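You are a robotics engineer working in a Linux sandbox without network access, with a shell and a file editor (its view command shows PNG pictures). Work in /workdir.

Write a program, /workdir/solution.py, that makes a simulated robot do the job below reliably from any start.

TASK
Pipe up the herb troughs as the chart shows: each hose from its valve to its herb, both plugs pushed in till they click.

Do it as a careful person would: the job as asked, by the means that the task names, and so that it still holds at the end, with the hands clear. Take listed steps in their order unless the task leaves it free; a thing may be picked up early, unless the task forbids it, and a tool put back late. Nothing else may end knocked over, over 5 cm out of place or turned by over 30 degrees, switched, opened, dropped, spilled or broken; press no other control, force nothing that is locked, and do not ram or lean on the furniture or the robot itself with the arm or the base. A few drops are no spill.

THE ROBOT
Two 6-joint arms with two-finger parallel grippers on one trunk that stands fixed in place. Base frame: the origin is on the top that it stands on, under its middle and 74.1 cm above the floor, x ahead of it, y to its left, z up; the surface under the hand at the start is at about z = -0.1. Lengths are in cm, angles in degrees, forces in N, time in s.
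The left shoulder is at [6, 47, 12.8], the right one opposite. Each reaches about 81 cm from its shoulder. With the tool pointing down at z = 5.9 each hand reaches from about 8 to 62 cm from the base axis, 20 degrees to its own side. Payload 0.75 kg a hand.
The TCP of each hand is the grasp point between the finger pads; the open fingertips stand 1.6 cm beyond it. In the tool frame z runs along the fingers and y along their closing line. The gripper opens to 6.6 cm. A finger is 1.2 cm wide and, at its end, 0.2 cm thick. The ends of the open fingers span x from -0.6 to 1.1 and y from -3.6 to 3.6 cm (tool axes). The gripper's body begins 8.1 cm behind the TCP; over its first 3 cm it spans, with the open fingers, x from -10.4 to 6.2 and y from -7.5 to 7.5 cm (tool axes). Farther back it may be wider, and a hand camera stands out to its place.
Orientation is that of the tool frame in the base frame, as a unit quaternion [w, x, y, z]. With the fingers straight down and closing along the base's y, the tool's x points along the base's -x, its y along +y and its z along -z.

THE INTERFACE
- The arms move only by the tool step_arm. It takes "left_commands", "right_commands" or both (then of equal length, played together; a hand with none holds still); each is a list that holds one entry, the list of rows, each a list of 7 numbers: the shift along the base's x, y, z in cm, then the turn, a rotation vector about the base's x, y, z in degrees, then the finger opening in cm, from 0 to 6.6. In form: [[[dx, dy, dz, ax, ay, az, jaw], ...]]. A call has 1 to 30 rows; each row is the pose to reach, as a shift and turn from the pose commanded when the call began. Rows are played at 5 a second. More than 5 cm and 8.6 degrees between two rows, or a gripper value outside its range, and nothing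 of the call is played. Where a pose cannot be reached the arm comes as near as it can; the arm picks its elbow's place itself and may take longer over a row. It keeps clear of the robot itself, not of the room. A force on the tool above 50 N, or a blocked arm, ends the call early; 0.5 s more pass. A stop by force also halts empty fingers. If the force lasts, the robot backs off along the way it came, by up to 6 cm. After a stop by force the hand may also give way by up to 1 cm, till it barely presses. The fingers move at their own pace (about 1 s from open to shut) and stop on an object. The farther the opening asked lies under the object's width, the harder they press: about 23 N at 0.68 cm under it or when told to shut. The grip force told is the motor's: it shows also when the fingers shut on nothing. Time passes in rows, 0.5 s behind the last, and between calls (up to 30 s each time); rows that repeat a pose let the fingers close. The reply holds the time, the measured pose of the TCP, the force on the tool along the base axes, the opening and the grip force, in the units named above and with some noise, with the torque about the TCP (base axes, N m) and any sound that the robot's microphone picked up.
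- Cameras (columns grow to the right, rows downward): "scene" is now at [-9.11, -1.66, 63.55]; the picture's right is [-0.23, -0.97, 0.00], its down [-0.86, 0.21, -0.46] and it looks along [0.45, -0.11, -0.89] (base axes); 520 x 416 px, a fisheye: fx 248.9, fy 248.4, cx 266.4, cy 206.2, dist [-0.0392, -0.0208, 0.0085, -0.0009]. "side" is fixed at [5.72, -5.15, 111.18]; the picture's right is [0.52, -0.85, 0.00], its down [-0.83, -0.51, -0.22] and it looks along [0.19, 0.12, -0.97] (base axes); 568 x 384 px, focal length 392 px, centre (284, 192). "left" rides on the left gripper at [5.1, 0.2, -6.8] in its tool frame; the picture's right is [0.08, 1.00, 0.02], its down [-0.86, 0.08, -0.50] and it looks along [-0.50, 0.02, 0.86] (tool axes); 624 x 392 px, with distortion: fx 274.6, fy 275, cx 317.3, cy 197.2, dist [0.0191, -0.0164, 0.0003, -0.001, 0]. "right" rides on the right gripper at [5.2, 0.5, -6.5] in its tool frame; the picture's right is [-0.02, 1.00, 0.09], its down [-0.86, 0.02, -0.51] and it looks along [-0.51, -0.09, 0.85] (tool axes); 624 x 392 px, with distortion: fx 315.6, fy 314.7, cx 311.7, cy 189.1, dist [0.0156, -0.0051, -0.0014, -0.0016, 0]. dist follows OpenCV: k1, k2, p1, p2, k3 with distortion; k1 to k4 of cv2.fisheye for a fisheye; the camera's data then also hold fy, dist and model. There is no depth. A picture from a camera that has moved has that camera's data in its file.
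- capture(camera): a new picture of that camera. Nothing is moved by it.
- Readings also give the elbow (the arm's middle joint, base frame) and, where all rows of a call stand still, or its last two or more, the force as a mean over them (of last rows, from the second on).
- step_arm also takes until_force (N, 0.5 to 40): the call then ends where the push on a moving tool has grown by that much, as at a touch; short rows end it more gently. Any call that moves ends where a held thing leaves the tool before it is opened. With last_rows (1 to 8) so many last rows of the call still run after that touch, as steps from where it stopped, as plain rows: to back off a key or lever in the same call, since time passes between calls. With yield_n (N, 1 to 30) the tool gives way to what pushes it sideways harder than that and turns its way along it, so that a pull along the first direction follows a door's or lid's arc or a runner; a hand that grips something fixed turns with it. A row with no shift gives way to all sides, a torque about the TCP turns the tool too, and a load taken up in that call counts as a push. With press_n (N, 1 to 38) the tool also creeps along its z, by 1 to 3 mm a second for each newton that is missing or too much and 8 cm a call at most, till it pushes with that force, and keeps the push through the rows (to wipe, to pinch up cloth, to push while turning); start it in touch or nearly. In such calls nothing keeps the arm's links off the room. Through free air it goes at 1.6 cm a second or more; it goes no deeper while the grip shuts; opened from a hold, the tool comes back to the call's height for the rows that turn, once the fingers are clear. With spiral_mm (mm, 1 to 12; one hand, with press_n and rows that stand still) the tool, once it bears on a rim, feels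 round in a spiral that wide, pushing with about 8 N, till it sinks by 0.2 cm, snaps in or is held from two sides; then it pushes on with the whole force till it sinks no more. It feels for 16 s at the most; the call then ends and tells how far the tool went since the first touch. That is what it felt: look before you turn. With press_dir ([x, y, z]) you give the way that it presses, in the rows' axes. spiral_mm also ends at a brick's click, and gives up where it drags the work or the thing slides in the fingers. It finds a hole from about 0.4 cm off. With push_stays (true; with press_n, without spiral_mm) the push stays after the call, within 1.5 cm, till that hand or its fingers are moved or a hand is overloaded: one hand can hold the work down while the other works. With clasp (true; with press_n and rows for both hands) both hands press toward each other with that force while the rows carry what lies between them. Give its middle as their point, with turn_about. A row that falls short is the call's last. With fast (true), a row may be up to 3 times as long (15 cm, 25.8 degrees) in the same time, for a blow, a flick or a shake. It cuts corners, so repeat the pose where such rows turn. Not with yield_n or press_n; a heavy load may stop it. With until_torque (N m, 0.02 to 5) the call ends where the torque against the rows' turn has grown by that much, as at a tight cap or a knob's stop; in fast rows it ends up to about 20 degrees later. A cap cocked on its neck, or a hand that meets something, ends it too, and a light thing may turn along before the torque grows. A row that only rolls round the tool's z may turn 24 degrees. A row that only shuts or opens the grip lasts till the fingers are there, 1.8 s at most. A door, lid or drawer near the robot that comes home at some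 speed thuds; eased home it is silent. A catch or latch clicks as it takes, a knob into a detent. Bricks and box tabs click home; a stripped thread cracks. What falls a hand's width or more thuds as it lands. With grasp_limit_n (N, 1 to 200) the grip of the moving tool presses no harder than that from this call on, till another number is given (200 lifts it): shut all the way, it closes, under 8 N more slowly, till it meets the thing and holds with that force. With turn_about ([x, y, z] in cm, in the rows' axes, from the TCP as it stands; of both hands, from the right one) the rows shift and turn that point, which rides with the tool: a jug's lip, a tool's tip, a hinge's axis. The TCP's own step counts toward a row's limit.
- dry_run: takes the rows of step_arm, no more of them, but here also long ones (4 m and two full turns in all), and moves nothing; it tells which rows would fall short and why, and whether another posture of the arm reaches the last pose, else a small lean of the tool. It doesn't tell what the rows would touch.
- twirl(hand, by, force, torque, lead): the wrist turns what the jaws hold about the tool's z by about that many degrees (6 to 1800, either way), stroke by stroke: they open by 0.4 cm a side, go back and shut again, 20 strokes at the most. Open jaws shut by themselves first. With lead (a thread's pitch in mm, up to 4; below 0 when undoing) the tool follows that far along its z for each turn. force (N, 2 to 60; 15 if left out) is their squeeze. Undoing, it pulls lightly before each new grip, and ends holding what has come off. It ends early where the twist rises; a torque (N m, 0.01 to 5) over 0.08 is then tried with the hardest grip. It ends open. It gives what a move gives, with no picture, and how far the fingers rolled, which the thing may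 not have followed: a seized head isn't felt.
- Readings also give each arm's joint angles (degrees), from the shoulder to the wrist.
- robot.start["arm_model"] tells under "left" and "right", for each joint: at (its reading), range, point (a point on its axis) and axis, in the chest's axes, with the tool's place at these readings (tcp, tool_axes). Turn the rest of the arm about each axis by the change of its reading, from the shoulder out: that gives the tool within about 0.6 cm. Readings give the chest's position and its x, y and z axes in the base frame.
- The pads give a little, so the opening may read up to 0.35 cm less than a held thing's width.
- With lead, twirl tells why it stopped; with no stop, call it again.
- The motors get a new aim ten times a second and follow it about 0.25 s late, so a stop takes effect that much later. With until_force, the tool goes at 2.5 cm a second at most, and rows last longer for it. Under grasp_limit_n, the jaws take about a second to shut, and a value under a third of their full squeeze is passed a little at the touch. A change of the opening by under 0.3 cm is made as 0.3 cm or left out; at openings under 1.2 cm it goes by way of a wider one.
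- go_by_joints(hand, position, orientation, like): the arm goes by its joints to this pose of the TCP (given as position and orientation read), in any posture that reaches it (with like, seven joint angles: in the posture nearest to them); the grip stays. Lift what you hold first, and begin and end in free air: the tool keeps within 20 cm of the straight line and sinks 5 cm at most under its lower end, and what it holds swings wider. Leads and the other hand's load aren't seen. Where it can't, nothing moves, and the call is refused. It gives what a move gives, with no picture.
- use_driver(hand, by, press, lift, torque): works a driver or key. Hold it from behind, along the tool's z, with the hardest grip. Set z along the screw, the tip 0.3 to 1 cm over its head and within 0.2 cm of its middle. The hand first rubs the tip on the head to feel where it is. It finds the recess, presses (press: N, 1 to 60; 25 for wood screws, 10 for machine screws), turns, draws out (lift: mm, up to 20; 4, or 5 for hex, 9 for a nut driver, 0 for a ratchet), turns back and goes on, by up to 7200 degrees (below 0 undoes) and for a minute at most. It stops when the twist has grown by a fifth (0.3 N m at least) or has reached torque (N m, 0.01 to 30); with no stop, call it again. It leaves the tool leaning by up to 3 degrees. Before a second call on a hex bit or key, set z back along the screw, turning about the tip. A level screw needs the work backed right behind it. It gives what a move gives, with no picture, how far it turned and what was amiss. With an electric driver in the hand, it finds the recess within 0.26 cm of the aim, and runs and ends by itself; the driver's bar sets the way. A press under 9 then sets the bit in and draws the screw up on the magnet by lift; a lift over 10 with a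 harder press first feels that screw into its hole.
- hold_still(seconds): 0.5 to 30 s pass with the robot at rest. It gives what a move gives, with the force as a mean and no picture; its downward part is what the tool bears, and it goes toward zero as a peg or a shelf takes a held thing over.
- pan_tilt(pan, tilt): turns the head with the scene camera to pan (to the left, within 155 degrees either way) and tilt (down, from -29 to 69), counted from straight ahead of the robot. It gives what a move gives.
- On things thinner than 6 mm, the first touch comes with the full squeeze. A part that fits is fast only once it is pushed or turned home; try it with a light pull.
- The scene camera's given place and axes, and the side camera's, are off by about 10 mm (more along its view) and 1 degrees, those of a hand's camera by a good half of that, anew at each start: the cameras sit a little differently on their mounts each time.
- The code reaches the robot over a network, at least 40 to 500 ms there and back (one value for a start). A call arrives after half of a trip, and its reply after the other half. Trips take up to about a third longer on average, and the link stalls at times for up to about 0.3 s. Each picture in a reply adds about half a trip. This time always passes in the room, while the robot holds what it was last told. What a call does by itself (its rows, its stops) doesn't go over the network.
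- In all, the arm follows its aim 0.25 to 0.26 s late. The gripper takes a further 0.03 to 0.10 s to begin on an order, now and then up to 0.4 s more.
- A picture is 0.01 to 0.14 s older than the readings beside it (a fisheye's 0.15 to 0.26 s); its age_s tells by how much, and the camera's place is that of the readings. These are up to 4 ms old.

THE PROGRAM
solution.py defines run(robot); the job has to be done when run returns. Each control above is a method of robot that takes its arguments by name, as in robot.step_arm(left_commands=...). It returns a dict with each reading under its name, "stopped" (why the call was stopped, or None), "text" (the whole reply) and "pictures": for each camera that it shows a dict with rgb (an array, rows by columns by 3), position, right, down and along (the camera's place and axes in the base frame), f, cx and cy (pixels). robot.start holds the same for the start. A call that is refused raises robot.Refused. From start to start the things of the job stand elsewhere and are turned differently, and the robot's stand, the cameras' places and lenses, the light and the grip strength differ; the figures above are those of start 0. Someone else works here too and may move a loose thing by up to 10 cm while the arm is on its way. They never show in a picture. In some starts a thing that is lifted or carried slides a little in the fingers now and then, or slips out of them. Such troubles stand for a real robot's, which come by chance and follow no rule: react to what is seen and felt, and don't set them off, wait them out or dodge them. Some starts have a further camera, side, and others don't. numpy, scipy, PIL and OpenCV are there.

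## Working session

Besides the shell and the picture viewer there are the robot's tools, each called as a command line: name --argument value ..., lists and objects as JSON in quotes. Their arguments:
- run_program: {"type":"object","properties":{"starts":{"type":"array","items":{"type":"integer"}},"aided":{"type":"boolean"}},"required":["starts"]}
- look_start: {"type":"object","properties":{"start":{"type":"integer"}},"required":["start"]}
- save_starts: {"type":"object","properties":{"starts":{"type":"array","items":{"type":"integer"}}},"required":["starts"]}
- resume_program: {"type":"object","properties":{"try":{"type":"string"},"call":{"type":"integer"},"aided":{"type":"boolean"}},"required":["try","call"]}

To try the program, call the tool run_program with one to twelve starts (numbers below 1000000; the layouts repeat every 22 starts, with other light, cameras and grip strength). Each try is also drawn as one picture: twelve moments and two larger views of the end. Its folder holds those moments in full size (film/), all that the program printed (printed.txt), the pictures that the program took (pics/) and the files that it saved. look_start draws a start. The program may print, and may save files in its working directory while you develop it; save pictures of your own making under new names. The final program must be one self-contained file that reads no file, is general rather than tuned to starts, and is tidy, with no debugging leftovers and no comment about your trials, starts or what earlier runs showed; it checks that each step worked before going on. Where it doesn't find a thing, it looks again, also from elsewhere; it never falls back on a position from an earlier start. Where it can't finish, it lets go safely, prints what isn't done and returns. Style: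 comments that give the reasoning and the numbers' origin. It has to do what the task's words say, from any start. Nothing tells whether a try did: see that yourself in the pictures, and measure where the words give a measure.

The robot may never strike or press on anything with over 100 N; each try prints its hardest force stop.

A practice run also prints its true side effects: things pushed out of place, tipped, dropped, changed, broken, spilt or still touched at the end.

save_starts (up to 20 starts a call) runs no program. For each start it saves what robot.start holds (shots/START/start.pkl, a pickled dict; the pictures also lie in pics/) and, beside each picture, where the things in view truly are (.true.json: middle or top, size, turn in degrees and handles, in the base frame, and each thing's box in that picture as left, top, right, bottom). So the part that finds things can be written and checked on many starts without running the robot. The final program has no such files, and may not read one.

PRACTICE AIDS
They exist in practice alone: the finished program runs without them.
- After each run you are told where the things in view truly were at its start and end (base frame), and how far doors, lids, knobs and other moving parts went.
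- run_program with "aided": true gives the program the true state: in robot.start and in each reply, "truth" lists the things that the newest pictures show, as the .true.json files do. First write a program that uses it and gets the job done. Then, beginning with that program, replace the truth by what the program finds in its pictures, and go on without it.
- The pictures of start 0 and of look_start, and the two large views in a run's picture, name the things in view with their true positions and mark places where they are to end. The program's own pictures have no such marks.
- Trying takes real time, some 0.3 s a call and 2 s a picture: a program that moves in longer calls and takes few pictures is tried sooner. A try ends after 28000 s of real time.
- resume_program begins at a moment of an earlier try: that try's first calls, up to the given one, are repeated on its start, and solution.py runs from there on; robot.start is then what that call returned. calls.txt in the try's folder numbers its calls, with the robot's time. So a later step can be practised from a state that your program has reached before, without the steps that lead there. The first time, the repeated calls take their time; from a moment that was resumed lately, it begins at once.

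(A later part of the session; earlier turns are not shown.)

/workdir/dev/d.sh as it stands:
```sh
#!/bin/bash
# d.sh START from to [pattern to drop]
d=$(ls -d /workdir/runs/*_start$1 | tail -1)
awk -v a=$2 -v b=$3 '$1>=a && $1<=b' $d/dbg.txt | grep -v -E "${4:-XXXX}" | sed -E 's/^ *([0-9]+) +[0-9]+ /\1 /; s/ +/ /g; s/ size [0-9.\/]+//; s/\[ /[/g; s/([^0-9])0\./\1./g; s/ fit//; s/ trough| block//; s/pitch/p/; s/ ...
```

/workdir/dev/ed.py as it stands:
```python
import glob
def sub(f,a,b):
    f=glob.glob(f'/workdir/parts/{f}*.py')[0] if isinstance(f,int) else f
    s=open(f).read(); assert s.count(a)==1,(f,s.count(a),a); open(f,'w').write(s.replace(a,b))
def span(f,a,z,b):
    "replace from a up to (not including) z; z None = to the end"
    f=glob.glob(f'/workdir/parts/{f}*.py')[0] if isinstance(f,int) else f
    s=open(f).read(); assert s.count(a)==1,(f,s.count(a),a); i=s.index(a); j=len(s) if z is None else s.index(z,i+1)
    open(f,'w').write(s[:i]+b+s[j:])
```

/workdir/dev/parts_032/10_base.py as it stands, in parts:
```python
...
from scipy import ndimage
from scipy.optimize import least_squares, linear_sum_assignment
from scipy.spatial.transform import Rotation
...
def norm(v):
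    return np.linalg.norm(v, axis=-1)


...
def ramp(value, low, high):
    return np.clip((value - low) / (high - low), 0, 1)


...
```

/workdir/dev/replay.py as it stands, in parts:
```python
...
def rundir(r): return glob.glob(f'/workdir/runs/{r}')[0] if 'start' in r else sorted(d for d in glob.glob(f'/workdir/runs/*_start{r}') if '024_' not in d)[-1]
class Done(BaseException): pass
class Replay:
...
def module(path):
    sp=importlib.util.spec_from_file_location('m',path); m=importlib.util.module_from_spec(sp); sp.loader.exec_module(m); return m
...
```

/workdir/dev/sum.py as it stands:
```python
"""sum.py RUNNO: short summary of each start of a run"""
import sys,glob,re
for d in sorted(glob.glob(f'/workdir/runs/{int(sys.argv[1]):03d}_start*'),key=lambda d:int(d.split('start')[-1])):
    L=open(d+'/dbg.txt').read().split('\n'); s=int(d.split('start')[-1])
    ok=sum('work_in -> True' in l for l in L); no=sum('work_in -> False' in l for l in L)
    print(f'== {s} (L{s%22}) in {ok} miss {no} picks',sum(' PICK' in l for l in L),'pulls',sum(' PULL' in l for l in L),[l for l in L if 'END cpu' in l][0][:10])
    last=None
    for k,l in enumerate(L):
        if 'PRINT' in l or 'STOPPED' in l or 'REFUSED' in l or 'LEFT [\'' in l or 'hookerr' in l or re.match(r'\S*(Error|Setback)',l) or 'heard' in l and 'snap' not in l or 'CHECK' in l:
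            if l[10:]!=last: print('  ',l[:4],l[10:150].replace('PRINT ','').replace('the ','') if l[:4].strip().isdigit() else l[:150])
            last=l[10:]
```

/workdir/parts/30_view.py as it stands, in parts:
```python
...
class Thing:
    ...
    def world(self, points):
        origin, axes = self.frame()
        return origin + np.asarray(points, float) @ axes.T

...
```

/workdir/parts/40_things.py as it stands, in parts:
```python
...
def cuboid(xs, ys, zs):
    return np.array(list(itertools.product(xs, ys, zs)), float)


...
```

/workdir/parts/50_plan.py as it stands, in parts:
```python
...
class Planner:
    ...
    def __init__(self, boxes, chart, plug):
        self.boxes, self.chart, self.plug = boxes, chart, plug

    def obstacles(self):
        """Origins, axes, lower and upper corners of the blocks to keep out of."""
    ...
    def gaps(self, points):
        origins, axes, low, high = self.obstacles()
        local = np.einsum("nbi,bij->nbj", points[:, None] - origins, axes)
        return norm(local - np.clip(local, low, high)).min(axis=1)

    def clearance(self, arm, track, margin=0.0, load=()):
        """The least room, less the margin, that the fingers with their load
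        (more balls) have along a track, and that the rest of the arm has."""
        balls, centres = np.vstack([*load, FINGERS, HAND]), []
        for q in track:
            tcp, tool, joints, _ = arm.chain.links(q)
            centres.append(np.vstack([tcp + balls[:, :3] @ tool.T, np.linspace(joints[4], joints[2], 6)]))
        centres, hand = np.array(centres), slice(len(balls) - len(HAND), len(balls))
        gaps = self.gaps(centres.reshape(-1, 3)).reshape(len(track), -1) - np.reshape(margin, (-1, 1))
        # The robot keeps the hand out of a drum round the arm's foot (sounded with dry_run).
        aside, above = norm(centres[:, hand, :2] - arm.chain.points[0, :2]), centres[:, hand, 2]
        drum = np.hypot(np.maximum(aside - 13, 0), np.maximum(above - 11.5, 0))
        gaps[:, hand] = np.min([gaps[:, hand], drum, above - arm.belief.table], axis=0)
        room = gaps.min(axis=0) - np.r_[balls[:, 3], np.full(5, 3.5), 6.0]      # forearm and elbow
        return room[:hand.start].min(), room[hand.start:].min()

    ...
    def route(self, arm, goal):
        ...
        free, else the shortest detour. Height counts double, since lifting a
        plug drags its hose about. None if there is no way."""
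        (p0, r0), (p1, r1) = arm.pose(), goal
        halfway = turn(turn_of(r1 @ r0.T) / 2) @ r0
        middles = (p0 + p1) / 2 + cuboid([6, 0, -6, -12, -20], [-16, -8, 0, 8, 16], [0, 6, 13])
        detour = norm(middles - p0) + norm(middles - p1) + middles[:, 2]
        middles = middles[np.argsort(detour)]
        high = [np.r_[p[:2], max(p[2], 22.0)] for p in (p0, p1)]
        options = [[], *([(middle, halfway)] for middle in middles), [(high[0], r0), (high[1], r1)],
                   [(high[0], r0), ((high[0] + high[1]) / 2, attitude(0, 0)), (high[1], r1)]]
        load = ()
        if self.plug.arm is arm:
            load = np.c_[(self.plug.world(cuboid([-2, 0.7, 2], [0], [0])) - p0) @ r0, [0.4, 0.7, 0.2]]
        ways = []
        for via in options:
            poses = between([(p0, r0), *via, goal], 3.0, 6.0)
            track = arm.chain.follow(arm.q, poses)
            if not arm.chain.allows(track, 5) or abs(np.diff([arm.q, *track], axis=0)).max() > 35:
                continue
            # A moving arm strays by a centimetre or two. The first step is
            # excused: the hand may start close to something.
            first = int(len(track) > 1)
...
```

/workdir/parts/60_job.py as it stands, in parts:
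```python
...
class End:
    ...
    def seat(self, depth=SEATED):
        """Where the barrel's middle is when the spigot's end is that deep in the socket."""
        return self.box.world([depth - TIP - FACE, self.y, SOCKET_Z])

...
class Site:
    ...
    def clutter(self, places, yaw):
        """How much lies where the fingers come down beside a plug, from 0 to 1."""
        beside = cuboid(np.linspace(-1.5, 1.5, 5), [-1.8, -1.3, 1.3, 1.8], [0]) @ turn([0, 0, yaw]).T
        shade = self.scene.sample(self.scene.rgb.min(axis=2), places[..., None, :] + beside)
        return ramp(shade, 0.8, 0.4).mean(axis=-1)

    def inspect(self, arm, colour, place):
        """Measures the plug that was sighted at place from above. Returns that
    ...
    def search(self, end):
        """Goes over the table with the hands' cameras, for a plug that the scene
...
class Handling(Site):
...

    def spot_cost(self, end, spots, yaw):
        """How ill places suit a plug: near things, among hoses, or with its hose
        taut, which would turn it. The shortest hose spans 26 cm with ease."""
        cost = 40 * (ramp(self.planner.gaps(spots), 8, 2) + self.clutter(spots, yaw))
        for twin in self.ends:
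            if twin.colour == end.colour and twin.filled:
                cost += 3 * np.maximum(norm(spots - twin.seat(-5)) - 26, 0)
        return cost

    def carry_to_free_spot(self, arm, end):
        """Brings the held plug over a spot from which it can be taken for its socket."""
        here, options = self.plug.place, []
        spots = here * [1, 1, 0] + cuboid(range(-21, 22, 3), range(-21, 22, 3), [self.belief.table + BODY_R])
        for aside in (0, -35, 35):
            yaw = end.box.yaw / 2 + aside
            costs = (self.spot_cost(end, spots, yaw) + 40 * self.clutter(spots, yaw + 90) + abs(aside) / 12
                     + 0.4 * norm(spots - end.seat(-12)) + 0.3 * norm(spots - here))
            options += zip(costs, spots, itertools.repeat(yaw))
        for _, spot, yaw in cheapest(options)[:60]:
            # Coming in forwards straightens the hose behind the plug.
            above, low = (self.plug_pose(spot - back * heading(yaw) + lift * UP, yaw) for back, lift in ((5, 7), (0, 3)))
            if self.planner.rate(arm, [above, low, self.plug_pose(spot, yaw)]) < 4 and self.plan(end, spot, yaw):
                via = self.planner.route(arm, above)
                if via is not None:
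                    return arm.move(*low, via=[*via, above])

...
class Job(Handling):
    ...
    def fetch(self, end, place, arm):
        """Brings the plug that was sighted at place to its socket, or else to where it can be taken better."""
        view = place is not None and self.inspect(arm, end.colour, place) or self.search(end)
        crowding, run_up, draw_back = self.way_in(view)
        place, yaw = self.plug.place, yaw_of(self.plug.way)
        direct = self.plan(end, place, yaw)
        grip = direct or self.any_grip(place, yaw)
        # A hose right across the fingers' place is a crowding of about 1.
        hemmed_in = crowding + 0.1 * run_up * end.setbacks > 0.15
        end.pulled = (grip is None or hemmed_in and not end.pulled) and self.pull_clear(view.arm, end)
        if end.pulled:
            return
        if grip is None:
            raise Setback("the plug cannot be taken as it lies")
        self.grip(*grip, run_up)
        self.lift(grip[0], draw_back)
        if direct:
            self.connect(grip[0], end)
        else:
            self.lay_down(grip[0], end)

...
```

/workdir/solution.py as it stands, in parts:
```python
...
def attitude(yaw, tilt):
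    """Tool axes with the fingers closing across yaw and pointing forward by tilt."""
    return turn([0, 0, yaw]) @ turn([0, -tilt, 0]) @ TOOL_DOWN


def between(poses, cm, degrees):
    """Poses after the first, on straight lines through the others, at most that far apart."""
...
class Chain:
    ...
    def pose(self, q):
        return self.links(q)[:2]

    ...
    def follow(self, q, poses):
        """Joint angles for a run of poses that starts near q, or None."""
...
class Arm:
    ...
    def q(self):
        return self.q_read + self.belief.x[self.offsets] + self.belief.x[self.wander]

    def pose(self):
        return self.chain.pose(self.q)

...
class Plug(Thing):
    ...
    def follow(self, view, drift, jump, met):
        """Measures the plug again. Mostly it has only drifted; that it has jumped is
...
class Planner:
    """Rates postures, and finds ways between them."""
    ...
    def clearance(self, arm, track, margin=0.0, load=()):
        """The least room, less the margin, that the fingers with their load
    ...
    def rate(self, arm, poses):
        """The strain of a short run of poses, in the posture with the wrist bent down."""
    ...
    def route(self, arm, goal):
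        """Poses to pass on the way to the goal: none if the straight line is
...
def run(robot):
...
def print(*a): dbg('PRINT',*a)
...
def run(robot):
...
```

```bash
cd /workdir && cat > dev/o_noway.py <<'E'
"""o_noway.py RUNDIR CALL: explains a failing Planner.go at that call"""
import sys; sys.path.insert(0,'/workdir/dev')
from replay import *
d=rundir(sys.argv[1]); n=int(sys.argv[2]); m=module(d+'/solution.py')
go=m.Planner.go
def go2(s,arm,goal):
    if R.k>=n and s.route(arm,goal) is None:
        print('from',arm.pose()[0],arm.q.round(0),'to',goal[0],'z',goal[1][:,2],'rate',s.rate(arm,[goal]))
        for via in ([],[((arm.pose()[0]+goal[0])/2*[1,1,0]+[0,0,22],m.attitude(0,0))]):
            tr=arm.chain.follow(arm.q,m.between([arm.pose(),*via,goal],3,6))
            print(None if tr is None else (tr[::max(1,len(tr)//6)].round(0),tr[-1].round(0),[np.round(s.clearance(arm,tr[k:k+1]),1).tolist() for k in (0,1,2,len(tr)//2,len(tr)-1)]))
        print(arm.chain.range.T); raise Done()
    return go(s,arm,goal)
m.Planner.go=go2
R=Replay(d)
try: m.run(R)
except Done: pass
E
time python3 dev/o_noway.py 025_start28 450
```

```text
from [30.26 24.2  18.15] [ 43.  -4. 104.   0.  81.  43.] to [36.66 23.32  7.9 ] z [ 0.  0. -1.] rate 0.0
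(array([[ 43.,  -4., 104.,   0.,  80.,  49.],
       [ 42.,  -1., 105.,   0.,  77.,  77.],
       [ 41.,   1., 105.,   0.,  74., 106.],
       [ 40.,   4., 105.,   0.,  71., 135.],
       [ 39.,   6., 105.,   0.,  68., 163.],
       [ 38.,   9., 105.,   0.,  66., 192.]]), array([ 38.,  11., 105.,  -0.,  64., 215.]), [[17.7, 13.1], [17.2, 13.3], [16.7, 13.4], [11.9, 10.9], [8.5, 6.6]])
(array([[ 42.,  -2.,  98.,   0.,  85.,  42.],
       [ 40.,   1.,  94.,   0.,  85.,  63.],
       [ 39.,   2.,  97.,   0.,  81.,  93.],
       [ 39.,   4.,  99.,   0.,  77., 122.],
       [ 39.,   6., 101.,   0.,  73., 151.],
       [ 38.,   8., 103.,   0.,  69., 180.],
       [ 38.,  11., 104.,  -0.,  65., 209.]]), array([ 38.,  11., 105.,  -0.,  64., 215.]), [[17.5, 13.6], [16.8, 14.2], [16.4, 14.2], [11.6, 11.2], [8.5, 6.6]])
[[-175. -104.    2. -175. -105. -175.]
 [ 175.   70.  178.  175.  126.  175.]]
real	1m5.917s
user	1m7.383s
sys	0m2.101s
```

```bash
cd /workdir && python3 - <<'E'
import sys; sys.path.insert(0,'dev')
from ed import *
sub(50,'''        self.boxes, self.chart, self.plug = boxes, chart, plug
''','''        self.boxes, self.chart, self.plug = boxes, chart, plug
        self.tether = None      # where the plug's hose is fixed, if its other end is connected
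''')
span(50,'''        options = [[], *([(middle, halfway)]''','''        ways = []''','''        options = [[], *([(middle, halfway)] for middle in middles), [(high[0], r0), (high[1], r1)]]
        # The wrist may have to turn the long way round.
        options += [[(high[0], r0), ((high[0] + high[1]) / 2, attitude(yaw, 0)), (high[1], r1)] for yaw in (0, 90, -90)]
        load = ()
        if self.plug.arm is arm:
            load = np.c_[(self.plug.world(cuboid([-2, 0.7, 2], [0], [0])) - p0) @ r0, [0.4, 0.7, 0.2]]
            # No detour may draw the hose taut; the shortest is 40 cm long, and bends at both ends.
            leash = max(self.span(p0), self.span(p1), 31) + 1
            options = [via for via in options if all(self.span(p) < leash for p, _ in via)]
''')
sub(50,'''    def clearance(self, arm''','''    def span(self, places):
        """How far the plug's hose has to reach from its fixed end."""
        return 0.0 if self.tether is None else norm(places - self.tether)

    def clearance(self, arm''')
span(60,'''        cost = 40 * (ramp(self.planner.gaps(spots), 8, 2)''','''    def carry_to_free_spot''','''        taut = np.maximum(self.planner.span(spots) - 26, 0)
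        return 40 * (ramp(self.planner.gaps(spots), 8, 2) + self.clutter(spots, yaw)) + 3 * taut

''')
sub(60,'''        view = place is not None and self.inspect(arm, end.colour, place) or self.search(end)
''','''        view = place is not None and self.inspect(arm, end.colour, place) or self.search(end)
        self.planner.tether = next((twin.seat(-5) for twin in self.ends if twin.colour == end.colour and twin.filled), None)
''')
sub(60,'''        if end.pulled:
            return
''','''        if end.pulled or not direct:
            end.setbacks += 0.4     # so that this cannot go on for ever
        if end.pulled:
            return
''')
E
grep -n "setbacks" parts/60_job.py
```

```text
11:        self.setbacks = self.misses = 0
476:    PATIENCE = 8        # setbacks after which a plug is given up
632:        hemmed_in = crowding + 0.1 * run_up * end.setbacks > 0.15
635:            end.setbacks += 0.4     # so that this cannot go on for ever
665:                    + 12 * end.setbacks - 30 * end.pulled)
671:        fewest = min(end.setbacks for end in ends)
672:        options = [option[1:] for option in self.candidates() if option[1] in ends and option[1].setbacks < fewest + 3]
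679:        return min(ends, key=lambda end: end.setbacks), None, None
692:            ends = [end for end in self.ends if not end.clicked and end.setbacks < self.PATIENCE]
707:                end.setbacks += 1
```

```bash
cd /workdir && sed -i 's/def spot_cost(self, end, spots, yaw)/def spot_cost(self, spots, yaw)/; s/self.spot_cost(end, /self.spot_cost(/' parts/60_job.py && sed -i 's/from scipy.optimize import least_squares, linear_sum_assignment/from scipy.optimize import linear_sum_assignment/' parts/10_base.py && dev/b.sh && python3 -m pyflakes dev/sol.py; cd dev && python3 o_route.py 2>&1 | tail -12
```

```text
Traceback (most recent call last):
  File "/workdir/dev/o_route.py", line 20, in <module>
    tw=J.twist_range(a,e); J.plug.arm=None; e.box.filled.add(e.y); p,rot=a.pose()
       ^^^^^^^^^^^^^
AttributeError: 'Job' object has no attribute 'twist_range'
python3.13: No module named pyflakes
```

run_program --starts '[22,39,31,35,23,25]' --aided true

```text
start 22: the program ran to its end; ended at 1547 s after 775 calls; force stops 0; side effects: none; picture: runs/033_start22/film.png
truly, at the start (base frame, cm): drip hose with red plugs middle [32.0, 39.9, 0.2]; red hose plug middle [41.0, 48.2, 0.6], turned -73.0 degrees; red hose plug middle [44.1, 41.5, 0.6], turned -50.0 degrees; drip hose with blue plugs middle [12.9, 17.9, 0.2]; blue hose plug middle [25.2, 15.7, 0.6], turned -122.0 degrees; blue hose plug middle [19.5, 6.4, 0.6], turned -144.0 degrees; drip hose with yellow plugs middle [24.1, -12.9, 0.2]; yellow hose plug middle [34.0, -5.9, 0.6], turned -76.0 degrees; yellow hose plug middle [36.7, -13.4, 0.6], turned -77.0 degrees; drip hose with white plugs middle [18.5, -4.2, 0.2]; white hose plug middle [31.3, -4.2, 0.7],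 turned -101.0 degrees; white hose plug middle [28.4, -6.3, 0.6], turned -75.0 degrees; drip hose with orange plugs middle [18.0, -26.6, 0.2]; orange hose plug middle [32.4, -25.1, 0.6], turned -123.0 degrees; orange hose plug middle [23.2, -39.8, 0.6], turned -120.0 degrees; short herb trough middle [42.9, 21.0, 6.1], turned -151.0 degrees
truly, at the end (base frame, cm): drip hose with red plugs middle [29.6, 16.9, 2.3]; red hose plug middle [36.3, 24.1, 4.4], turned -149.0 degrees; red hose plug middle [41.3, 4.6, 4.4], turned -97.0 degrees; drip hose with blue plugs middle [35.6, 15.7, 3.7]; blue hose plug middle [43.6, 28.2, 4.4], turned -148.0 degrees; blue hose plug middle [40.4, -2.8, 4.4], turned -100.0 degrees; drip hose with yellow plugs middle [30.8, -14.2, 2.5]; yellow hose plug middle [40.8, 0.8, 4.3], turned -95.0 degrees; yellow hose plug middle [38.2, -24.5, 4.3], turned -63.0 degrees; drip hose with white plugs middle [31.9, -19.1, 3.0]; white hose plug middle [40.0, -6.6, 4.4], turned -95.0 degrees; white hose plug middle [41.8, -31.1, 4.4], turned -65.0 degrees; drip hose with orange plugs middle [33.9, -25.7, 2.4]; orange hose plug middle [39.5, -10.4, 4.4], turned -95.0 degrees; orange hose plug middle [45.4, -37.6, 4.4], turned -64.0 degrees; long herb trough middle [47.0, -28.3, 6.4], turned -61.0 degrees

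start 39: the program ran to its end; ended at 4763 s after 2439 calls; force stops 1, the hardest at 50 N; side effects: none; picture: runs/033_start39/film.png
truly, at the start (base frame, cm): drip hose with red plugs middle [28.3, 36.8, 0.2]; red hose plug middle [39.4, 34.3, 0.5], turned -131.0 degrees; red hose plug middle [37.7, 28.3, 0.5], turned -112.0 degrees; drip hose with blue plugs middle [30.4, 14.7, 0.2]; blue hose plug middle [37.2, 26.1, 0.5], turned -58.0 degrees; blue hose plug middle [44.6, 12.9, 0.5], turned -77.0 degrees; drip hose with yellow plugs middle [26.6, -2.3, 0.2]; yellow hose plug middle [34.9, 7.6, 0.5], turned -64.0 degrees; yellow hose plug middle [39.4, -1.8, 0.5], turned -64.0 degrees; drip hose with white plugs middle [20.5, -4.3, 0.3]; white hose plug middle [32.9, -1.2, 0.6], turned -98.0 degrees; white hose plug middle [30.9, -12.6, 0.5], turned -108.0 degrees; drip hose with orange plugs middle [18.2, -15.5, 0.2]; orange hose plug middle [29.6, -15.2, 0.5], turned -119.0 degrees; orange hose plug middle [28.9, -23.4, 0.5], turned -104.0 degrees; long herb trough middle [44.3, -24.7, 6.3], turned -88.0 degrees
truly, at the end (base frame, cm): drip hose with red plugs middle [32.7, 23.7, 0.7]; red hose plug middle [47.8, 25.5, 4.2], turned -98.0 degrees; red hose plug middle [37.0, 12.5, 0.5], turned -119.0 degrees; drip hose with blue plugs middle [48.4, 17.2, 3.2]; blue hose plug middle [49.7, 33.8, 4.3], turned -97.0 degrees; blue hose plug middle [61.5, 2.4, 4.3], turned -90.0 degrees; drip hose with yellow plugs middle [44.8, -1.9, 2.3]; yellow hose plug middle [61.4, 6.1, 4.3], turned -88.0 degrees; yellow hose plug middle [38.9, -14.1, 4.3], turned -106.0 degrees; drip hose with white plugs middle [27.1, -9.5, 1.3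]; white hose plug middle [37.1, -21.4, 4.3], turned -104.0 degrees; drip hose with orange plugs middle [42.5, -13.3, 3.7]; orange hose plug middle [61.8, -5.1, 4.3], turned -88.0 degrees; orange hose plug middle [35.1, -28.4, 4.3], turned -109.0 degrees; long herb trough middle [42.7, -22.9, 6.3], turned -105.0 degrees; short herb trough middle [54.8, 28.7, 6.1], turned -99.0 degrees

start 31: the program ran to its end; ended at 1509 s after 861 calls; force stops 0; side effects: none; picture: runs/033_start31/film.png
truly, at the start (base frame, cm): drip hose with red plugs middle [35.6, 40.5, -0.5]; red hose plug middle [49.7, 41.9, -0.1], turned -113.0 degrees; red hose plug middle [39.6, 25.7, -0.1], turned -146.0 degrees; drip hose with blue plugs middle [20.0, 19.1, -0.5]; blue hose plug middle [31.7, 20.6, -0.1], turned -112.0 degrees; blue hose plug middle [30.7, 11.5, -0.1], turned -102.0 degrees; drip hose with yellow plugs middle [32.5, 2.1, -0.4]; yellow hose plug middle [45.9, -1.0, -0.1], turned -138.0 degrees; yellow hose plug middle [37.2, -9.8, -0.1], turned -123.0 degrees; drip hose with white plugs middle [25.6, -8.9, -0.5]; white hose plug middle [35.8, -14.8, -0.1], turned -148.0 degrees; white hose plug middle [31.0, -20.2, -0.1], turned -129.0 degrees; drip hose with orange plugs middle [21.4, -32.7, -0.5]; orange hose plug middle [34.6, -34.1, -0.1], turned -115.0 degrees; orange hose plug middle [29.7, -40.1, -0.1], turned -100.0 degrees; long herb trough middle [50.9, -31.8, 5.6], turned -70.0 degrees
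truly, at the end (base frame, cm): drip hose with red plugs middle [32.8, 6.2, 1.4]; red hose plug middle [41.3, 15.6, 3.6], turned -88.0 degrees; red hose plug middle [46.1, 2.3, 3.6], turned -67.0 degrees; drip hose with blue plugs middle [36.9, 7.7, 2.3]; blue hose plug middle [41.2, 23.9, 3.6], turned -87.0 degrees; blue hose plug middle [49.2, -4.5, 3.6], turned -66.0 degrees; drip hose with yellow plugs middle [36.0, -15.4, 1.3]; yellow hose plug middle [47.8, -1.1, 3.5], turned -65.0 degrees; yellow hose plug middle [43.2, -26.9, 3.6], turned -71.0 degrees; drip hose with white plugs middle [39.0, -22.2, 1.6]; white hose plug middle [50.9, -7.9, 3.6], turned -64.0 degrees; white hose plug middle [45.7, -33.8, 3.6], turned -70.0 degrees; drip hose with orange plugs middle [41.5, -26.8, 2.9]; orange hose plug middle [52.4, -11.2, 3.6], turned -64.0 degrees; orange hose plug middle [48.3, -40.7, 3.6], turned -71.0 degrees; long herb trough middle [51.2, -31.8, 5.6], turned -69.0 degrees

start 35: the program ran to its end; ended at 1220 s after 687 calls; force stops 0; side effects: none; picture: runs/033_start35/film.png
truly, at the start (base frame, cm): drip hose with red plugs middle [10.6, 23.1, -0.4]; red hose plug middle [23.4, 28.5, 0.0], turned -85.0 degrees; red hose plug middle [20.9, 16.4, 0.0], turned -84.0 degrees; drip hose with blue plugs middle [12.8, 2.8, -0.4]; blue hose plug middle [21.3, 14.7, 0.0], turned -64.0 degrees; blue hose plug middle [26.3, -3.0, 0.0], turned -81.0 degrees; drip hose with yellow plugs middle [20.5, 0.8, -0.2]; yellow hose plug middle [35.6, 0.0, 0.0], turned -104.0 degrees; yellow hose plug middle [21.2, -14.0, 0.0], turned -143.0 degrees; drip hose with white plugs middle [19.4, -11.9, -0.4]; white hose plug middle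 [30.9, -6.1, 0.0], turned -87.0 degrees; white hose plug middle [31.4, -16.5, 0.0], turned -87.0 degrees; drip hose with orange plugs middle [22.1, -26.0, -0.4]; orange hose plug middle [32.6, -30.1, 0.0], turned -138.0 degrees; orange hose plug middle [30.5, -35.7, 0.0], turned -120.0 degrees; short herb trough middle [43.6, 27.3, 5.6], turned -92.0 degrees
truly, at the end (base frame, cm): drip hose with red plugs middle [25.6, 18.3, 1.5]; red hose plug middle [37.5, 23.2, 3.8], turned -91.0 degrees; red hose plug middle [36.5, 12.3, 3.8], turned -81.0 degrees; drip hose with blue plugs middle [28.0, 17.9, 2.1]; blue hose plug middle [37.8, 31.6, 3.8], turned -90.0 degrees; blue hose plug middle [37.6, 4.9, 3.8], turned -83.0 degrees; drip hose with yellow plugs middle [31.6, -9.0, 2.7]; yellow hose plug middle [37.0, 8.5, 3.8], turned -80.0 degrees; yellow hose plug middle [39.5, -22.4, 3.8], turned -40.0 degrees; drip hose with white plugs middle [34.7, -15.8, 1.4]; white hose plug middle [38.2, 1.0, 3.8], turned -79.0 degrees; white hose plug middle [45.6, -26.9, 3.8], turned -39.0 degrees; drip hose with orange plugs middle [38.7, -20.7, 3.2]; orange hose plug middle [38.8, -2.7, 3.8], turned -79.0 degrees; orange hose plug middle [51.5, -31.5, 3.8], turned -40.0 degrees; short herb trough middle [43.6, 27.3, 5.6], turned -92.0 degrees

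start 23: the program ran to its end; ended at 1302 s after 769 calls; force stops 0; side effects: none; picture: runs/033_start23/film.png
truly, at the start (base frame, cm): drip hose with red plugs middle [28.0, 37.4, 0.0]; red hose plug middle [35.2, 47.6, 0.4], turned -60.0 degrees; red hose plug middle [38.7, 41.8, 0.4], turned -35.0 degrees; drip hose with blue plugs middle [17.1, 3.8, 0.2]; blue hose plug middle [21.4, 16.2, 0.4], turned -51.0 degrees; blue hose plug middle [30.7, 3.9, 0.6], turned -86.0 degrees; drip hose with yellow plugs middle [29.7, 3.2, 0.2]; yellow hose plug middle [40.8, 9.7, 0.4], turned -83.0 degrees; yellow hose plug middle [42.0, -0.6, 0.4], turned -84.0 degrees; drip hose with white plugs middle [27.6, 0.0, 0.4]; white hose plug middle [40.1, 4.8, 0.4], turned -102.0 degrees; white hose plug middle [38.5, -5.5, 0.4], turned -99.0 degrees; drip hose with orange plugs middle [28.1, -32.3, 0.0]; orange hose plug middle [36.5, -20.8, 0.4], turned -66.0 degrees; orange hose plug middle [41.8, -40.2, 0.4], turned -103.0 degrees; short herb trough middle [45.3, 28.5, 5.9], turned -86.0 degrees
truly, at the end (base frame, cm): drip hose with red plugs middle [30.1, 21.2, 0.9]; red hose plug middle [39.9, 24.1, 4.1], turned -86.0 degrees; red hose plug middle [33.3, 31.8, 0.4], turned 1.0 degrees; drip hose with blue plugs middle [37.1, 17.7, 3.2]; blue hose plug middle [39.4, 32.5, 4.1], turned -85.0 degrees; blue hose plug middle [51.4, 7.9, 4.2], turned -88.0 degrees; drip hose with yellow plugs middle [39.5, -3.1, 1.6]; yellow hose plug middle [51.2, 11.5, 4.1], turned -84.0 degrees; yellow hose plug middle [45.2, -14.4, 4.1], turned -71.0 degrees; drip hose with white plugs middle [40.1, -8.3, 2.2]; white hose plug middle [51.8, 4.0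, 4.1], turned -86.0 degrees; white hose plug middle [47.4, -21.4, 4.1], turned -74.0 degrees; drip hose with orange plugs middle [41.7, -14.7, 3.0]; orange hose plug middle [51.9, 0.2, 4.1], turned -84.0 degrees; orange hose plug middle [49.8, -28.6, 4.1], turned -74.0 degrees; short herb trough middle [45.5, 28.7, 5.9], turned -87.0 degrees

start 25: the program ran to its end; ended at 1367 s after 698 calls; force stops 0; side effects: none; picture: runs/033_start25/film.png
truly, at the start (base frame, cm): drip hose with red plugs middle [25.8, 34.1, 0.1]; red hose plug middle [38.0, 33.7, 0.4], turned -116.0 degrees; red hose plug middle [36.1, 28.9, 0.4], turned -90.0 degrees; drip hose with blue plugs middle [21.4, -1.7, 0.1]; blue hose plug middle [30.2, 7.6, 0.4], turned -67.0 degrees; blue hose plug middle [34.3, -1.9, 0.4], turned -67.0 degrees; drip hose with yellow plugs middle [29.8, 2.5, 0.4]; yellow hose plug middle [41.9, 7.6, 0.4], turned -97.0 degrees; yellow hose plug middle [40.6, -2.8, 0.4], turned -97.0 degrees; drip hose with white plugs middle [25.3, -18.6, 0.1]; white hose plug middle [36.0, -12.3, 0.4], turned -85.0 degrees; white hose plug middle [37.9, -21.5, 0.4], turned -80.0 degrees; drip hose with orange plugs middle [28.8, -39.0, 0.1]; orange hose plug middle [39.1, -32.1, 0.4], turned -74.0 degrees; orange hose plug middle [39.9, -36.7, 0.4], turned -55.0 degrees; long herb trough middle [51.1, -26.8, 6.3], turned -99.0 degrees
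truly, at the end (base frame, cm): drip hose with red plugs middle [32.5, 14.0, 2.1]; red hose plug middle [40.1, 24.5, 4.2], turned -103.0 degrees; red hose plug middle [45.8, 6.3, 4.3], turned -74.0 degrees; drip hose with blue plugs middle [38.6, 15.2, 3.9]; blue hose plug middle [42.1, 32.8, 4.3], turned -101.0 degrees; blue hose plug middle [47.9, -0.9, 4.3], turned -77.0 degrees; drip hose with yellow plugs middle [36.0, -9.3, 1.9]; yellow hose plug middle [46.8, 2.6, 4.2], turned -74.0 degrees; yellow hose plug middle [46.5, -18.4, 4.3], turned -100.0 degrees; drip hose with white plugs middle [36.4, -14.9, 1.9]; white hose plug middle [48.9, -4.7, 4.2], turned -74.0 degrees; white hose plug middle [45.2, -25.8, 4.2], turned -100.0 degrees; drip hose with orange plugs middle [36.8, -20.1, 2.5]; orange hose plug middle [49.9, -8.4, 4.2], turned -74.0 degrees; orange hose plug middle [44.1, -33.3, 4.3], turned -101.0 degrees; short herb trough middle [46.9, 27.3, 6.0], turned -104.0 degrees
```

```bash
cd /workdir && python3 dev/sum.py 33 | cut -c1-140 | head -120
```

```text
== 22 (L0) in 10 miss 0 picks 12 pulls 3  775  1547
    256  white plug at long trough: plug is not to be seen in fingers
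    275  white plug at long trough: plug has moved
    775  All hoses are connected.
== 23 (L1) in 9 miss 0 picks 17 pulls 4  769  1302
    605  red plug at valve block: plug sits badly in fingers
    695  red plug at valve block: plug cannot be taken as it lies
    769  Not done: red plug at valve block
== 25 (L3) in 10 miss 0 picks 11 pulls 2  698  1367
    582  red plug at valve block: plug has moved
    698  All hoses are connected.
== 31 (L9) in 10 miss 1 picks 18 pulls 4  861  1509
    257  orange plug at valve block: socket is not where it was
    605  blue plug at valve block: fingers do not get round plug
    861  All hoses are connected.
== 35 (L13) in 10 miss 0 picks 10 pulls 0  687  1220
    687  All hoses are connected.
== 39 (L17) in 7 miss 22 picks 33 pulls 9 2439  4763
    252  orange plug at valve block: plug does not go in
    475  white plug at valve block: plug does not go in
    576  white plug at valve block: socket cannot be reached with this grip
    803  STOPPED stopped in row 17 (left hand): force on tool passed its limit at 50 N (readings are from after stop); commanded
    803  yellow plug at valve block: left arm stopped in row 17 (left hand): force on tool passed its limit at 50 N (r
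    803  yellow plug at valve block: plug does not go in
   1003  red plug at short trough: left arm fell short of a pose
   1006  red plug at short trough: plug is stuck short of click
   1009   CONNECT red plug at short trough -4.28 CHECK reseat
   1011  CHECK depth red plug at short trough 0.65
   1011  red plug at short trough: socket cannot be reached
   1014   CONNECT red plug at short trough -4.28 CHECK reseat
   1016  CHECK depth red plug at short trough 0.64
   1016  red plug at short trough: socket cannot be reached
   1019   CONNECT red plug at short trough -4.28 CHECK reseat
   1021  CHECK depth red plug at short trough 0.64
   1021  red plug at short trough: socket cannot be reached
   1024   CONNECT red plug at short trough -4.28 CHECK reseat
   1026  CHECK depth red plug at short trough 0.63
   1026  red plug at short trough: socket cannot be reached
   1029   CONNECT red plug at short trough -4.28 CHECK reseat
   1031  CHECK depth red plug at short trough 0.65
   1031  red plug at short trough: socket cannot be reached
   1034   CONNECT red plug at short trough -4.28 CHECK reseat
   1036  CHECK depth red plug at short trough 0.64
   1036  red plug at short trough: socket cannot be reached
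   1039   CONNECT red plug at short trough -4.28 CHECK reseat
   1041  CHECK depth red plug at short trough 0.63
   1041  red plug at short trough: socket cannot be reached
   1061  red plug at valve block: fingers do not get round plug
   1141  white plug at valve block: right arm fell short of a pose
   1179  orange plug at valve block: socket cannot be reached with this grip
   1464  white plug at valve block: plug does not go in
   1504  orange plug at valve block: right arm finds no free way
   1667  red plug at valve block: plug does not go in
   1960  white plug at valve block: plug has slid in fingers
   2065  white plug at valve block: socket cannot be reached with this grip
   2439  Not done: red plug at valve block, white plug at valve block, red plug at short trough
```

```bash
cd /workdir; for d in runs/033_*; do echo $d $(stat -c %y $d/dbg.txt | cut -c12-19) $(stat -c %y $d/pics/$(ls $d/pics | head -1) | cut -c12-19) $(tail -1 $d/dbg.txt); done; python3 dev/ins.py 33 22 23 25 31 35 2>&1 | cut -c1-200 | head -70
```

```text
runs/033_start22 17:11:57 00:00:00 775 1547 END cpu 101.25 pics 275
runs/033_start23 17:03:13 00:00:00 769 1302 END cpu 71.58 pics 269
runs/033_start25 17:04:15 00:00:00 698 1367 END cpu 74.37 pics 243
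runs/033_start31 17:07:02 00:00:00 861 1509 END cpu 122.21 pics 292
runs/033_start35 17:04:20 00:00:00 687 1220 END cpu 59.31 pics 249
runs/033_start39 18:42:24 00:00:00 2439 4763 END cpu 319.43 pics 878
_start22
  76 yl r35 r-20 (-5,2) (8,8) -1 2 3 4 4 5 6 6 in(4,-2) F 2.0 
  132 yv r28 r30 (-9,-6) (-11,11) -0 2 4 5 6 6 6 6 7 7 8 9 in(0,-6) F 3.5 
  192 wv r35 r10 (-7,7) (4,9) -1 1 2 3 4 4 5 6 5 6 6 7 in(-2,-5) F 3.5 
  311 bs l35 r-10 (10,4) (-0,2) -1 0 0 1 1 2 3 3 4 4 5 5 5 6 7 in(1,-3) F 4.3 
  391 bv l42 r0 (6,2) (7,0) -1 2 4 4 5 6 6 7 in(-2,-6) F 2.0 
  451 ov r35 r0 (-2,4) (3,2) -0 2 4 5 6 7 9 in(2,-5) F 2.0 
  504 ol r28 r0 (4,-5) (-5,1) 0 2 4 4 5 6 6 7 8 in(0,-1) F 2.0 
  584 wl r17 r0 (1,9) (3,3) -1 3 4 5 6 6 8 in(8,2) F 2.0 
  640 rs l28 r-10 (2,12) (-1,2) -1 2 3 4 5 5 6 7 7 8 in(-0,-2) F 2.0 
  721 rv l22 r10 (-4,-3) (4,-0) -1 2 3 5 5 6 7 8 8 in(-3,-6) F 2.0 
_start23
  78 yv l35 r10 (6,-8) (5,-11) -1 2 4 5 6 6 7 8 8 in(-2,-4) F 2.0 
  137 yl r35 r-10 (11,4) (10,-4) -0 2 5 6 8 in(-2,-2) F 2.0 
  186 wv l35 r-10 (6,-7) (3,-4) -1 3 5 5 6 7 8 in(0,-1) F 2.0 
  238 wl r28 r0 (11,-6) (5,-4) -1 3 5 6 in(3,1) F 2.0 
  285 bv l42 r0 (1,-11) (-3,-11) -1 1 3 4 6 7 in(-1,-3) F 2.0 
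  337 ol r28 r0 (10,-2) (7,-3) -1 3 5 6 8 8 in(4,-3) F 2.0 
  389 ov r42 r0 (-1,-10) (6,-11) -1 4 5 7 8 in(0,-1) F 2.0 
  436 rs l35 r10 (0,6) (3,1) -1 1 3 5 5 6 6 8 in(-1,-4) F 2.0 
  564 bs l35 r10 (-5,5) (-8,2) -0 2 4 5 6 in(-1,-2) F 2.0 
_start25
  78 wl r35 r-10 (1,2) (-8,3) -2 2 3 4 5 5 6 7 in(3,-2) F 2.0 
  134 wv r35 r-10 (1,-0) (-4,-3) -1 2 2 3 4 5 6 6 6 7 8 in(1,-2) F 2.0 
  201 ol r28 r-10 (-1,-5) (5,-8) -1 3 4 5 6 7 8 in(4,-0) F 2.0 
  254 ov r42 r-10 (1,1) (-2,3) -1 2 4 5 7 in(2,-1) F 2.0 
  301 yv l35 r-20 (-7,-1) (-8,2) -1 2 2 2 3 5 6 6 7 7 8 9 9 in(3,-6) F 3.0 
  374 yl r35 r0 (-9,0) (-0,6) -1 1 3 4 5 5 6 8 in(-8,1) F 2.5 
  434 rs l22 r0 (-3,-5) (1,-7) -1 3 5 6 8 in(-4,-1) F 2.0 
  499 bv r35 r0 (-1,-1) (-4,-1) -1 3 5 6 7 in(-0,-2) F 2.0 
  548 bs l28 r0 (14,-2) (-3,-7) -1 2 3 4 5 6 7 8 in(1,1) F 2.0 
  631 rv l35 r-10 (8,9) (-2,1) 0 2 3 4 5 6 6 6 7 8 8 9 in(-2,-3) F 2.0 
_start31
  94 yv l35 r-30 (-9,2) (8,-7) -1 2 4 6 6 7 8 8 in(-6,-2) F 2.0 
  145 yl r28 r0 (1,-4) (-3,-2) -1 4 6 8 in(2,2) F 2.0 
  189 ol r17 r0 (-4,-2) (3,1) -0 3 5 6 7 8 in(0,0) F 2.0 
  243 ov r28 r-20 (8,8) (29,19) -12 3 3 1 -6 in(8,47) F 1.5 False
  293 ov r28 r-20 (0,8) (5,10) -1 3 6 8 in(3,-3) F 2.0 
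  336 wv r35 r-10 (-7,1) (1,-2) -1 3 5 5 6 7 8 in(2,-1) F 2.0 
  389 wl r28 r0 (9,-2) (8,-0) -1 3 4 5 6 8 in(-0,2) F 2.0 
  439 bs l35 r10 (-8,11) (-5,1) -2 2 3 4 4 5 6 in(-4,-2) F 2.0 
  509 rv l35 r-20 (-2,1) (4,4) -1 2 4 5 5 6 8 in(-6,-1) F 2.5 
  564 rs l35 r0 (-6,11) (1,8) -1 2 3 4 5 7 in(0,0) F 2.0 
  815 bv r35 r0 (3,4) (-2,3) 0 3 4 5 6 in(3,-3) F 2.0 
_start35
  78 rs l28 r10 (-10,3) (9,10) -1 2 4 4 5 6 6 7 8 in(3,-4) F 2.0 
  144 rv l35 r0 (5,0) (3,7) -1 1 2 3 3 4 4 4 5 6 6 7 in(-1,-4) F 3.0 
  224 bv l28 r0 (1,10) (-8,9) -0 2 3 4 5 6 6 7 8 in(-1,-3) F 2.0 
  283 bs l28 r10 (0,-0) (1,3) -1 1 2 3 3 4 4 5 5 6 7 7 in(-1,-1) F 2.5 
  351 wv r35 r0 (3,1) (1,-5) -1 1 3 4 4 5 5 6 7 in(-1,3) F 2.0 
  412 wl r35 r10 (1,-4) (-1,-1) -1 3 4 5 6 7 in(-5,3) F 2.0 
  462 ol r35 r10 (-0,2) (3,-1) -1 2 3 4 5 6 7 in(5,7) F 2.0 
  517 ov r35 r0 (-5,2) (3,10) -1 2 3 3 4 4 6 6 7 8 in(1,3) F 2.0 
  581 yl r28 r0 (-7,8) (4,5) -2 2 3 4 4 5 6 in(-2,9) F 2.0 
  638 yv r42 r10 (-14,1) (10,5) -1 1 3 4 5 7 in(-6,0) F 2.0 
```

```bash
cd /workdir && dev/d.sh 39 60 260 " p[0-9]+ |moveerr" | head -150
```

```text
67 shut 1.24
67 gripped 1.24 [.28 . .93 . -28.14]
70 CONNECT the orange plug at the long -7.59 (np.float64(.1688937038387661), np.int64(-10), 3.0)
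72 sight [-4.19 -.14 2.62] true [-4.22 -.29 2.6 ] y 0 p 0
74 sight [-3.51 -.1 .07] true [-3.52 -.21 .06] y 0 p -1
76 sight [-2.16 .02 .15] true [-2.22 -.06 .16] y 0 p -1
78 sight [-1.32 .09 .21] true [-1.31 .01 .16] y 0 p -1
80 sight [-.54 .04 .17] true [-.51 -.02 .2 ] y 0 p 0
82 sight [-.46 -.03 .01] true [-.42 -.16 -.04] y -1 p -1
83 work_in roll -10
84 sight [-.13 .2 .03] true [-.11 .07 -.04] y 0 p -1
84 twist 8 2.00
87 sight [.09 .07 .03] true [.19 -.04 -. ] y 0 p 0
87 twist -8 2.00
90 sight [.18 .07 .06] true [.29 -.09 -. ] y -1 p 0
90 twist 22 2.00
93 sight [.28 .08 .06] true [.39 -.05 -. ] y 0 p 0
93 twist -22 2.00
96 sight [.36 .07 .05] true [.49 -.09 -.04] y -1 p -1
96 twist 22 2.00
99 sight [.37 .07 .04] true [.49 -.09 -. ] y -1 p 0
99 twist -22 2.50
102 sight [.49 .04 .02] true [.49 -.09 .03] y -1 p 1
102 twist 22 2.50
105 sight [.59 .05 .02] true [.59 -.06 -. ] y 0 p 0
105 twist -22 2.50
108 sight [.73 .03 .02] true [.69 -.1 -. ] y -1 p 0
108 twist 22 2.50
109 heard snap
110 work_in -> True
116 FETCH the orange plug at the valve [30.86 -14.84 .34]
118 PICK right orange [31.34 -14.67 .78 33.11 1.26] .00 35
132 shut 1.27
132 gripped 1.27 [.2 . 1.08 . -35.05]
135 CONNECT the orange plug at the valve -7.62 (np.float64(3.5239208687151784), np.int64(40), 3.0)
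137 sight [-3.92 -.09 2.71] true [-4.11 -. 2.68] y -1 p 0
139 sight [-3.57 .02 -.16] true [-3.68 .13 -.16] y -1 p -1
141 sight [-2.37 .05 -.08] true [-2.55 .15 -.02] y 0 p 0
143 sight [-1.47 .07 .04] true [-1.56 .13 .08] y 0 p 0
145 sight [-.82 -.02 .08] true [-.93 .05 .08] y 0 p 0
146 work_in roll 40
147 sight [-.19 .04 .03] true [-.29 .11 .08] y 0 p 0
147 twist 8 2.00
150 sight [.01 -.1 .02] true [-.01 -.04 .08] y 0 p 0
150 twist -8 2.00
153 sight [.06 .01 .01] true [-.01 .1 . ] y 0 p -2
153 twist 8 2.00
156 sight [. -.13 .02] true [-.01 -.04 .08] y 0 p 0
156 twist -8 2.50
159 sight [.11 .04 .01] true [-.01 .07 .08] y -1 p 0
159 twist 22 2.50
161 sight [.14 -.04 -.02] true [.13 -.04 -.02] y 0 p 0
161 twist -22 2.50
163 sight [.14 .02 .01] true [.08 .11 .08] y -1 p 0
163 twist 22 1.50
165 sight [.08 -.03 .02] true [. .04 -.02] y -1 p 0
165 twist -8 2.00
168 sight [.06 .05 .04] true [.08 .11 .08] y -1 p 0
168 twist 8 2.50
171 sight [.08 -.04 .01] true [.14 .03 -.02] y -1 p 0
171 twist -8 3.00
174 sight [.13 -. .02] true [.14 .03 -.02] y -1 p 0
174 twist 22 3.50
176 sight [.19 -.03 .01] true [.22 .07 -.02] y -1 p 0
176 twist -22 2.00
178 sight [.12 .03 .02] true [.08 -.06 -.02] y -1 p 0
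178 twist 22 2.50
180 sight [.12 -.01 -.03] true [.08 -.06 -.02] y -1 p 0
180 twist -22 3.00
182 sight [.17 .02 . ] true [.22 -.03 -.02] y 0 p 0
182 twist 22 3.50
184 sight [.25 .02 -.01] true [.23 -.01 -.02] y -2 p 0
184 twist -22 2.00
186 sight [.2 .06 .01] true [.1 .11 -.02] y -2 p 0
186 twist 22 2.50
188 sight [.15 -.04 -.02] true [.15 -.07 -.02] y -1 p 0
188 twist -22 1.50
190 sight [.01 .04 .13] true [-.12 .06 .18] y -1 p 0
191 sight [-.01 .03 .13] true [-.12 .06 .18] y -1 p 0
192 work_in -> False
194 sight [-3.5 .22 .77] true [-3.59 .25 .78] y 0 p 0
196 sight [-2.5 -.01 .03] true [-2.54 .07 .08] y 0 p 0
198 sight [-1.25 .05 .02] true [-1.26 .08 .08] y 0 p 0
200 sight [-.62 .07 .1 ] true [-.62 .08 .08] y 0 p 0
201 work_in roll 40
202 sight [-.1 -.05 .17] true [-.13 -.04 .18] y 0 p 0
202 twist 8 2.00
205 sight [.09 -.05 .08] true [.07 -.13 .1 ] y 0 p -2
205 twist -8 2.00
208 sight [.08 .06 .12] true [-.05 .09 .18] y -1 p 0
208 twist 8 1.50
211 sight [.06 -.13 .06] true [-.06 -.01 .08] y 0 p 0
211 twist -8 2.00
214 sight [.07 .03 .1 ] true [.02 .05 .08] y 0 p 0
214 twist 8 2.50
217 sight [.1 -.01 .05] true [.01 -.03 .08] y -1 p 0
217 twist -8 1.50
220 sight [.03 -.06 .11] true [-.01 -.13 .18] y 0 p 0
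220 twist 8 2.00
223 sight [.07 -. .07] true [.02 .07 .08] y -1 p 0
224 sight [.04 -.02 .07] true [.02 .07 .08] y -1 p 0
225 work_in -> False
227 sight [-3.6 .07 -.33] true [-3.62 .18 -.32] y 0 p 0
229 sight [-2.25 -.13 -.21] true [-2.28 . -.22] y -1 p 0
231 sight [-1.37 .09 -.11] true [-1.4 .19 -.12] y 0 p 0
233 sight [-.76 .03 -.11] true [-.84 .1 -.12] y 0 p 0
234 work_in roll 40
235 sight [-.06 .04 -.03] true [-.12 .13 -.02] y 0 p 0
235 twist 8 2.00
238 sight [.06 -.04 -.06] true [.08 -.02 -.02] y -1 p 0
238 twist -8 2.00
241 sight [.08 .03 .04] true [.08 .02 .08] y 0 p 0
241 twist 8 2.50
244 sight [.08 -.04 -.08] true [-.02 -.12 -.02] y -1 p 0
244 twist -8 1.50
246 sight [.06 .03 .06] true [-.05 .1 .08] y -1 p 0
246 twist 8 2.00
248 sight [.11 -.04 -.04] true [.06 -.02 -.02] y 0 p 0
248 twist -22 2.00
250 sight [.06 .16 .03] true [.02 .11 .08] y -1 p 0
251 sight [. .16 .03] true [.02 .11 .08] y -1 p 0
252 work_in -> False
252 PRINT the orange plug at the valve: the plug does not go in
252 LAY DOWN
260 FETCH the orange plug at the valve [35.76 -7.64 .35]
```

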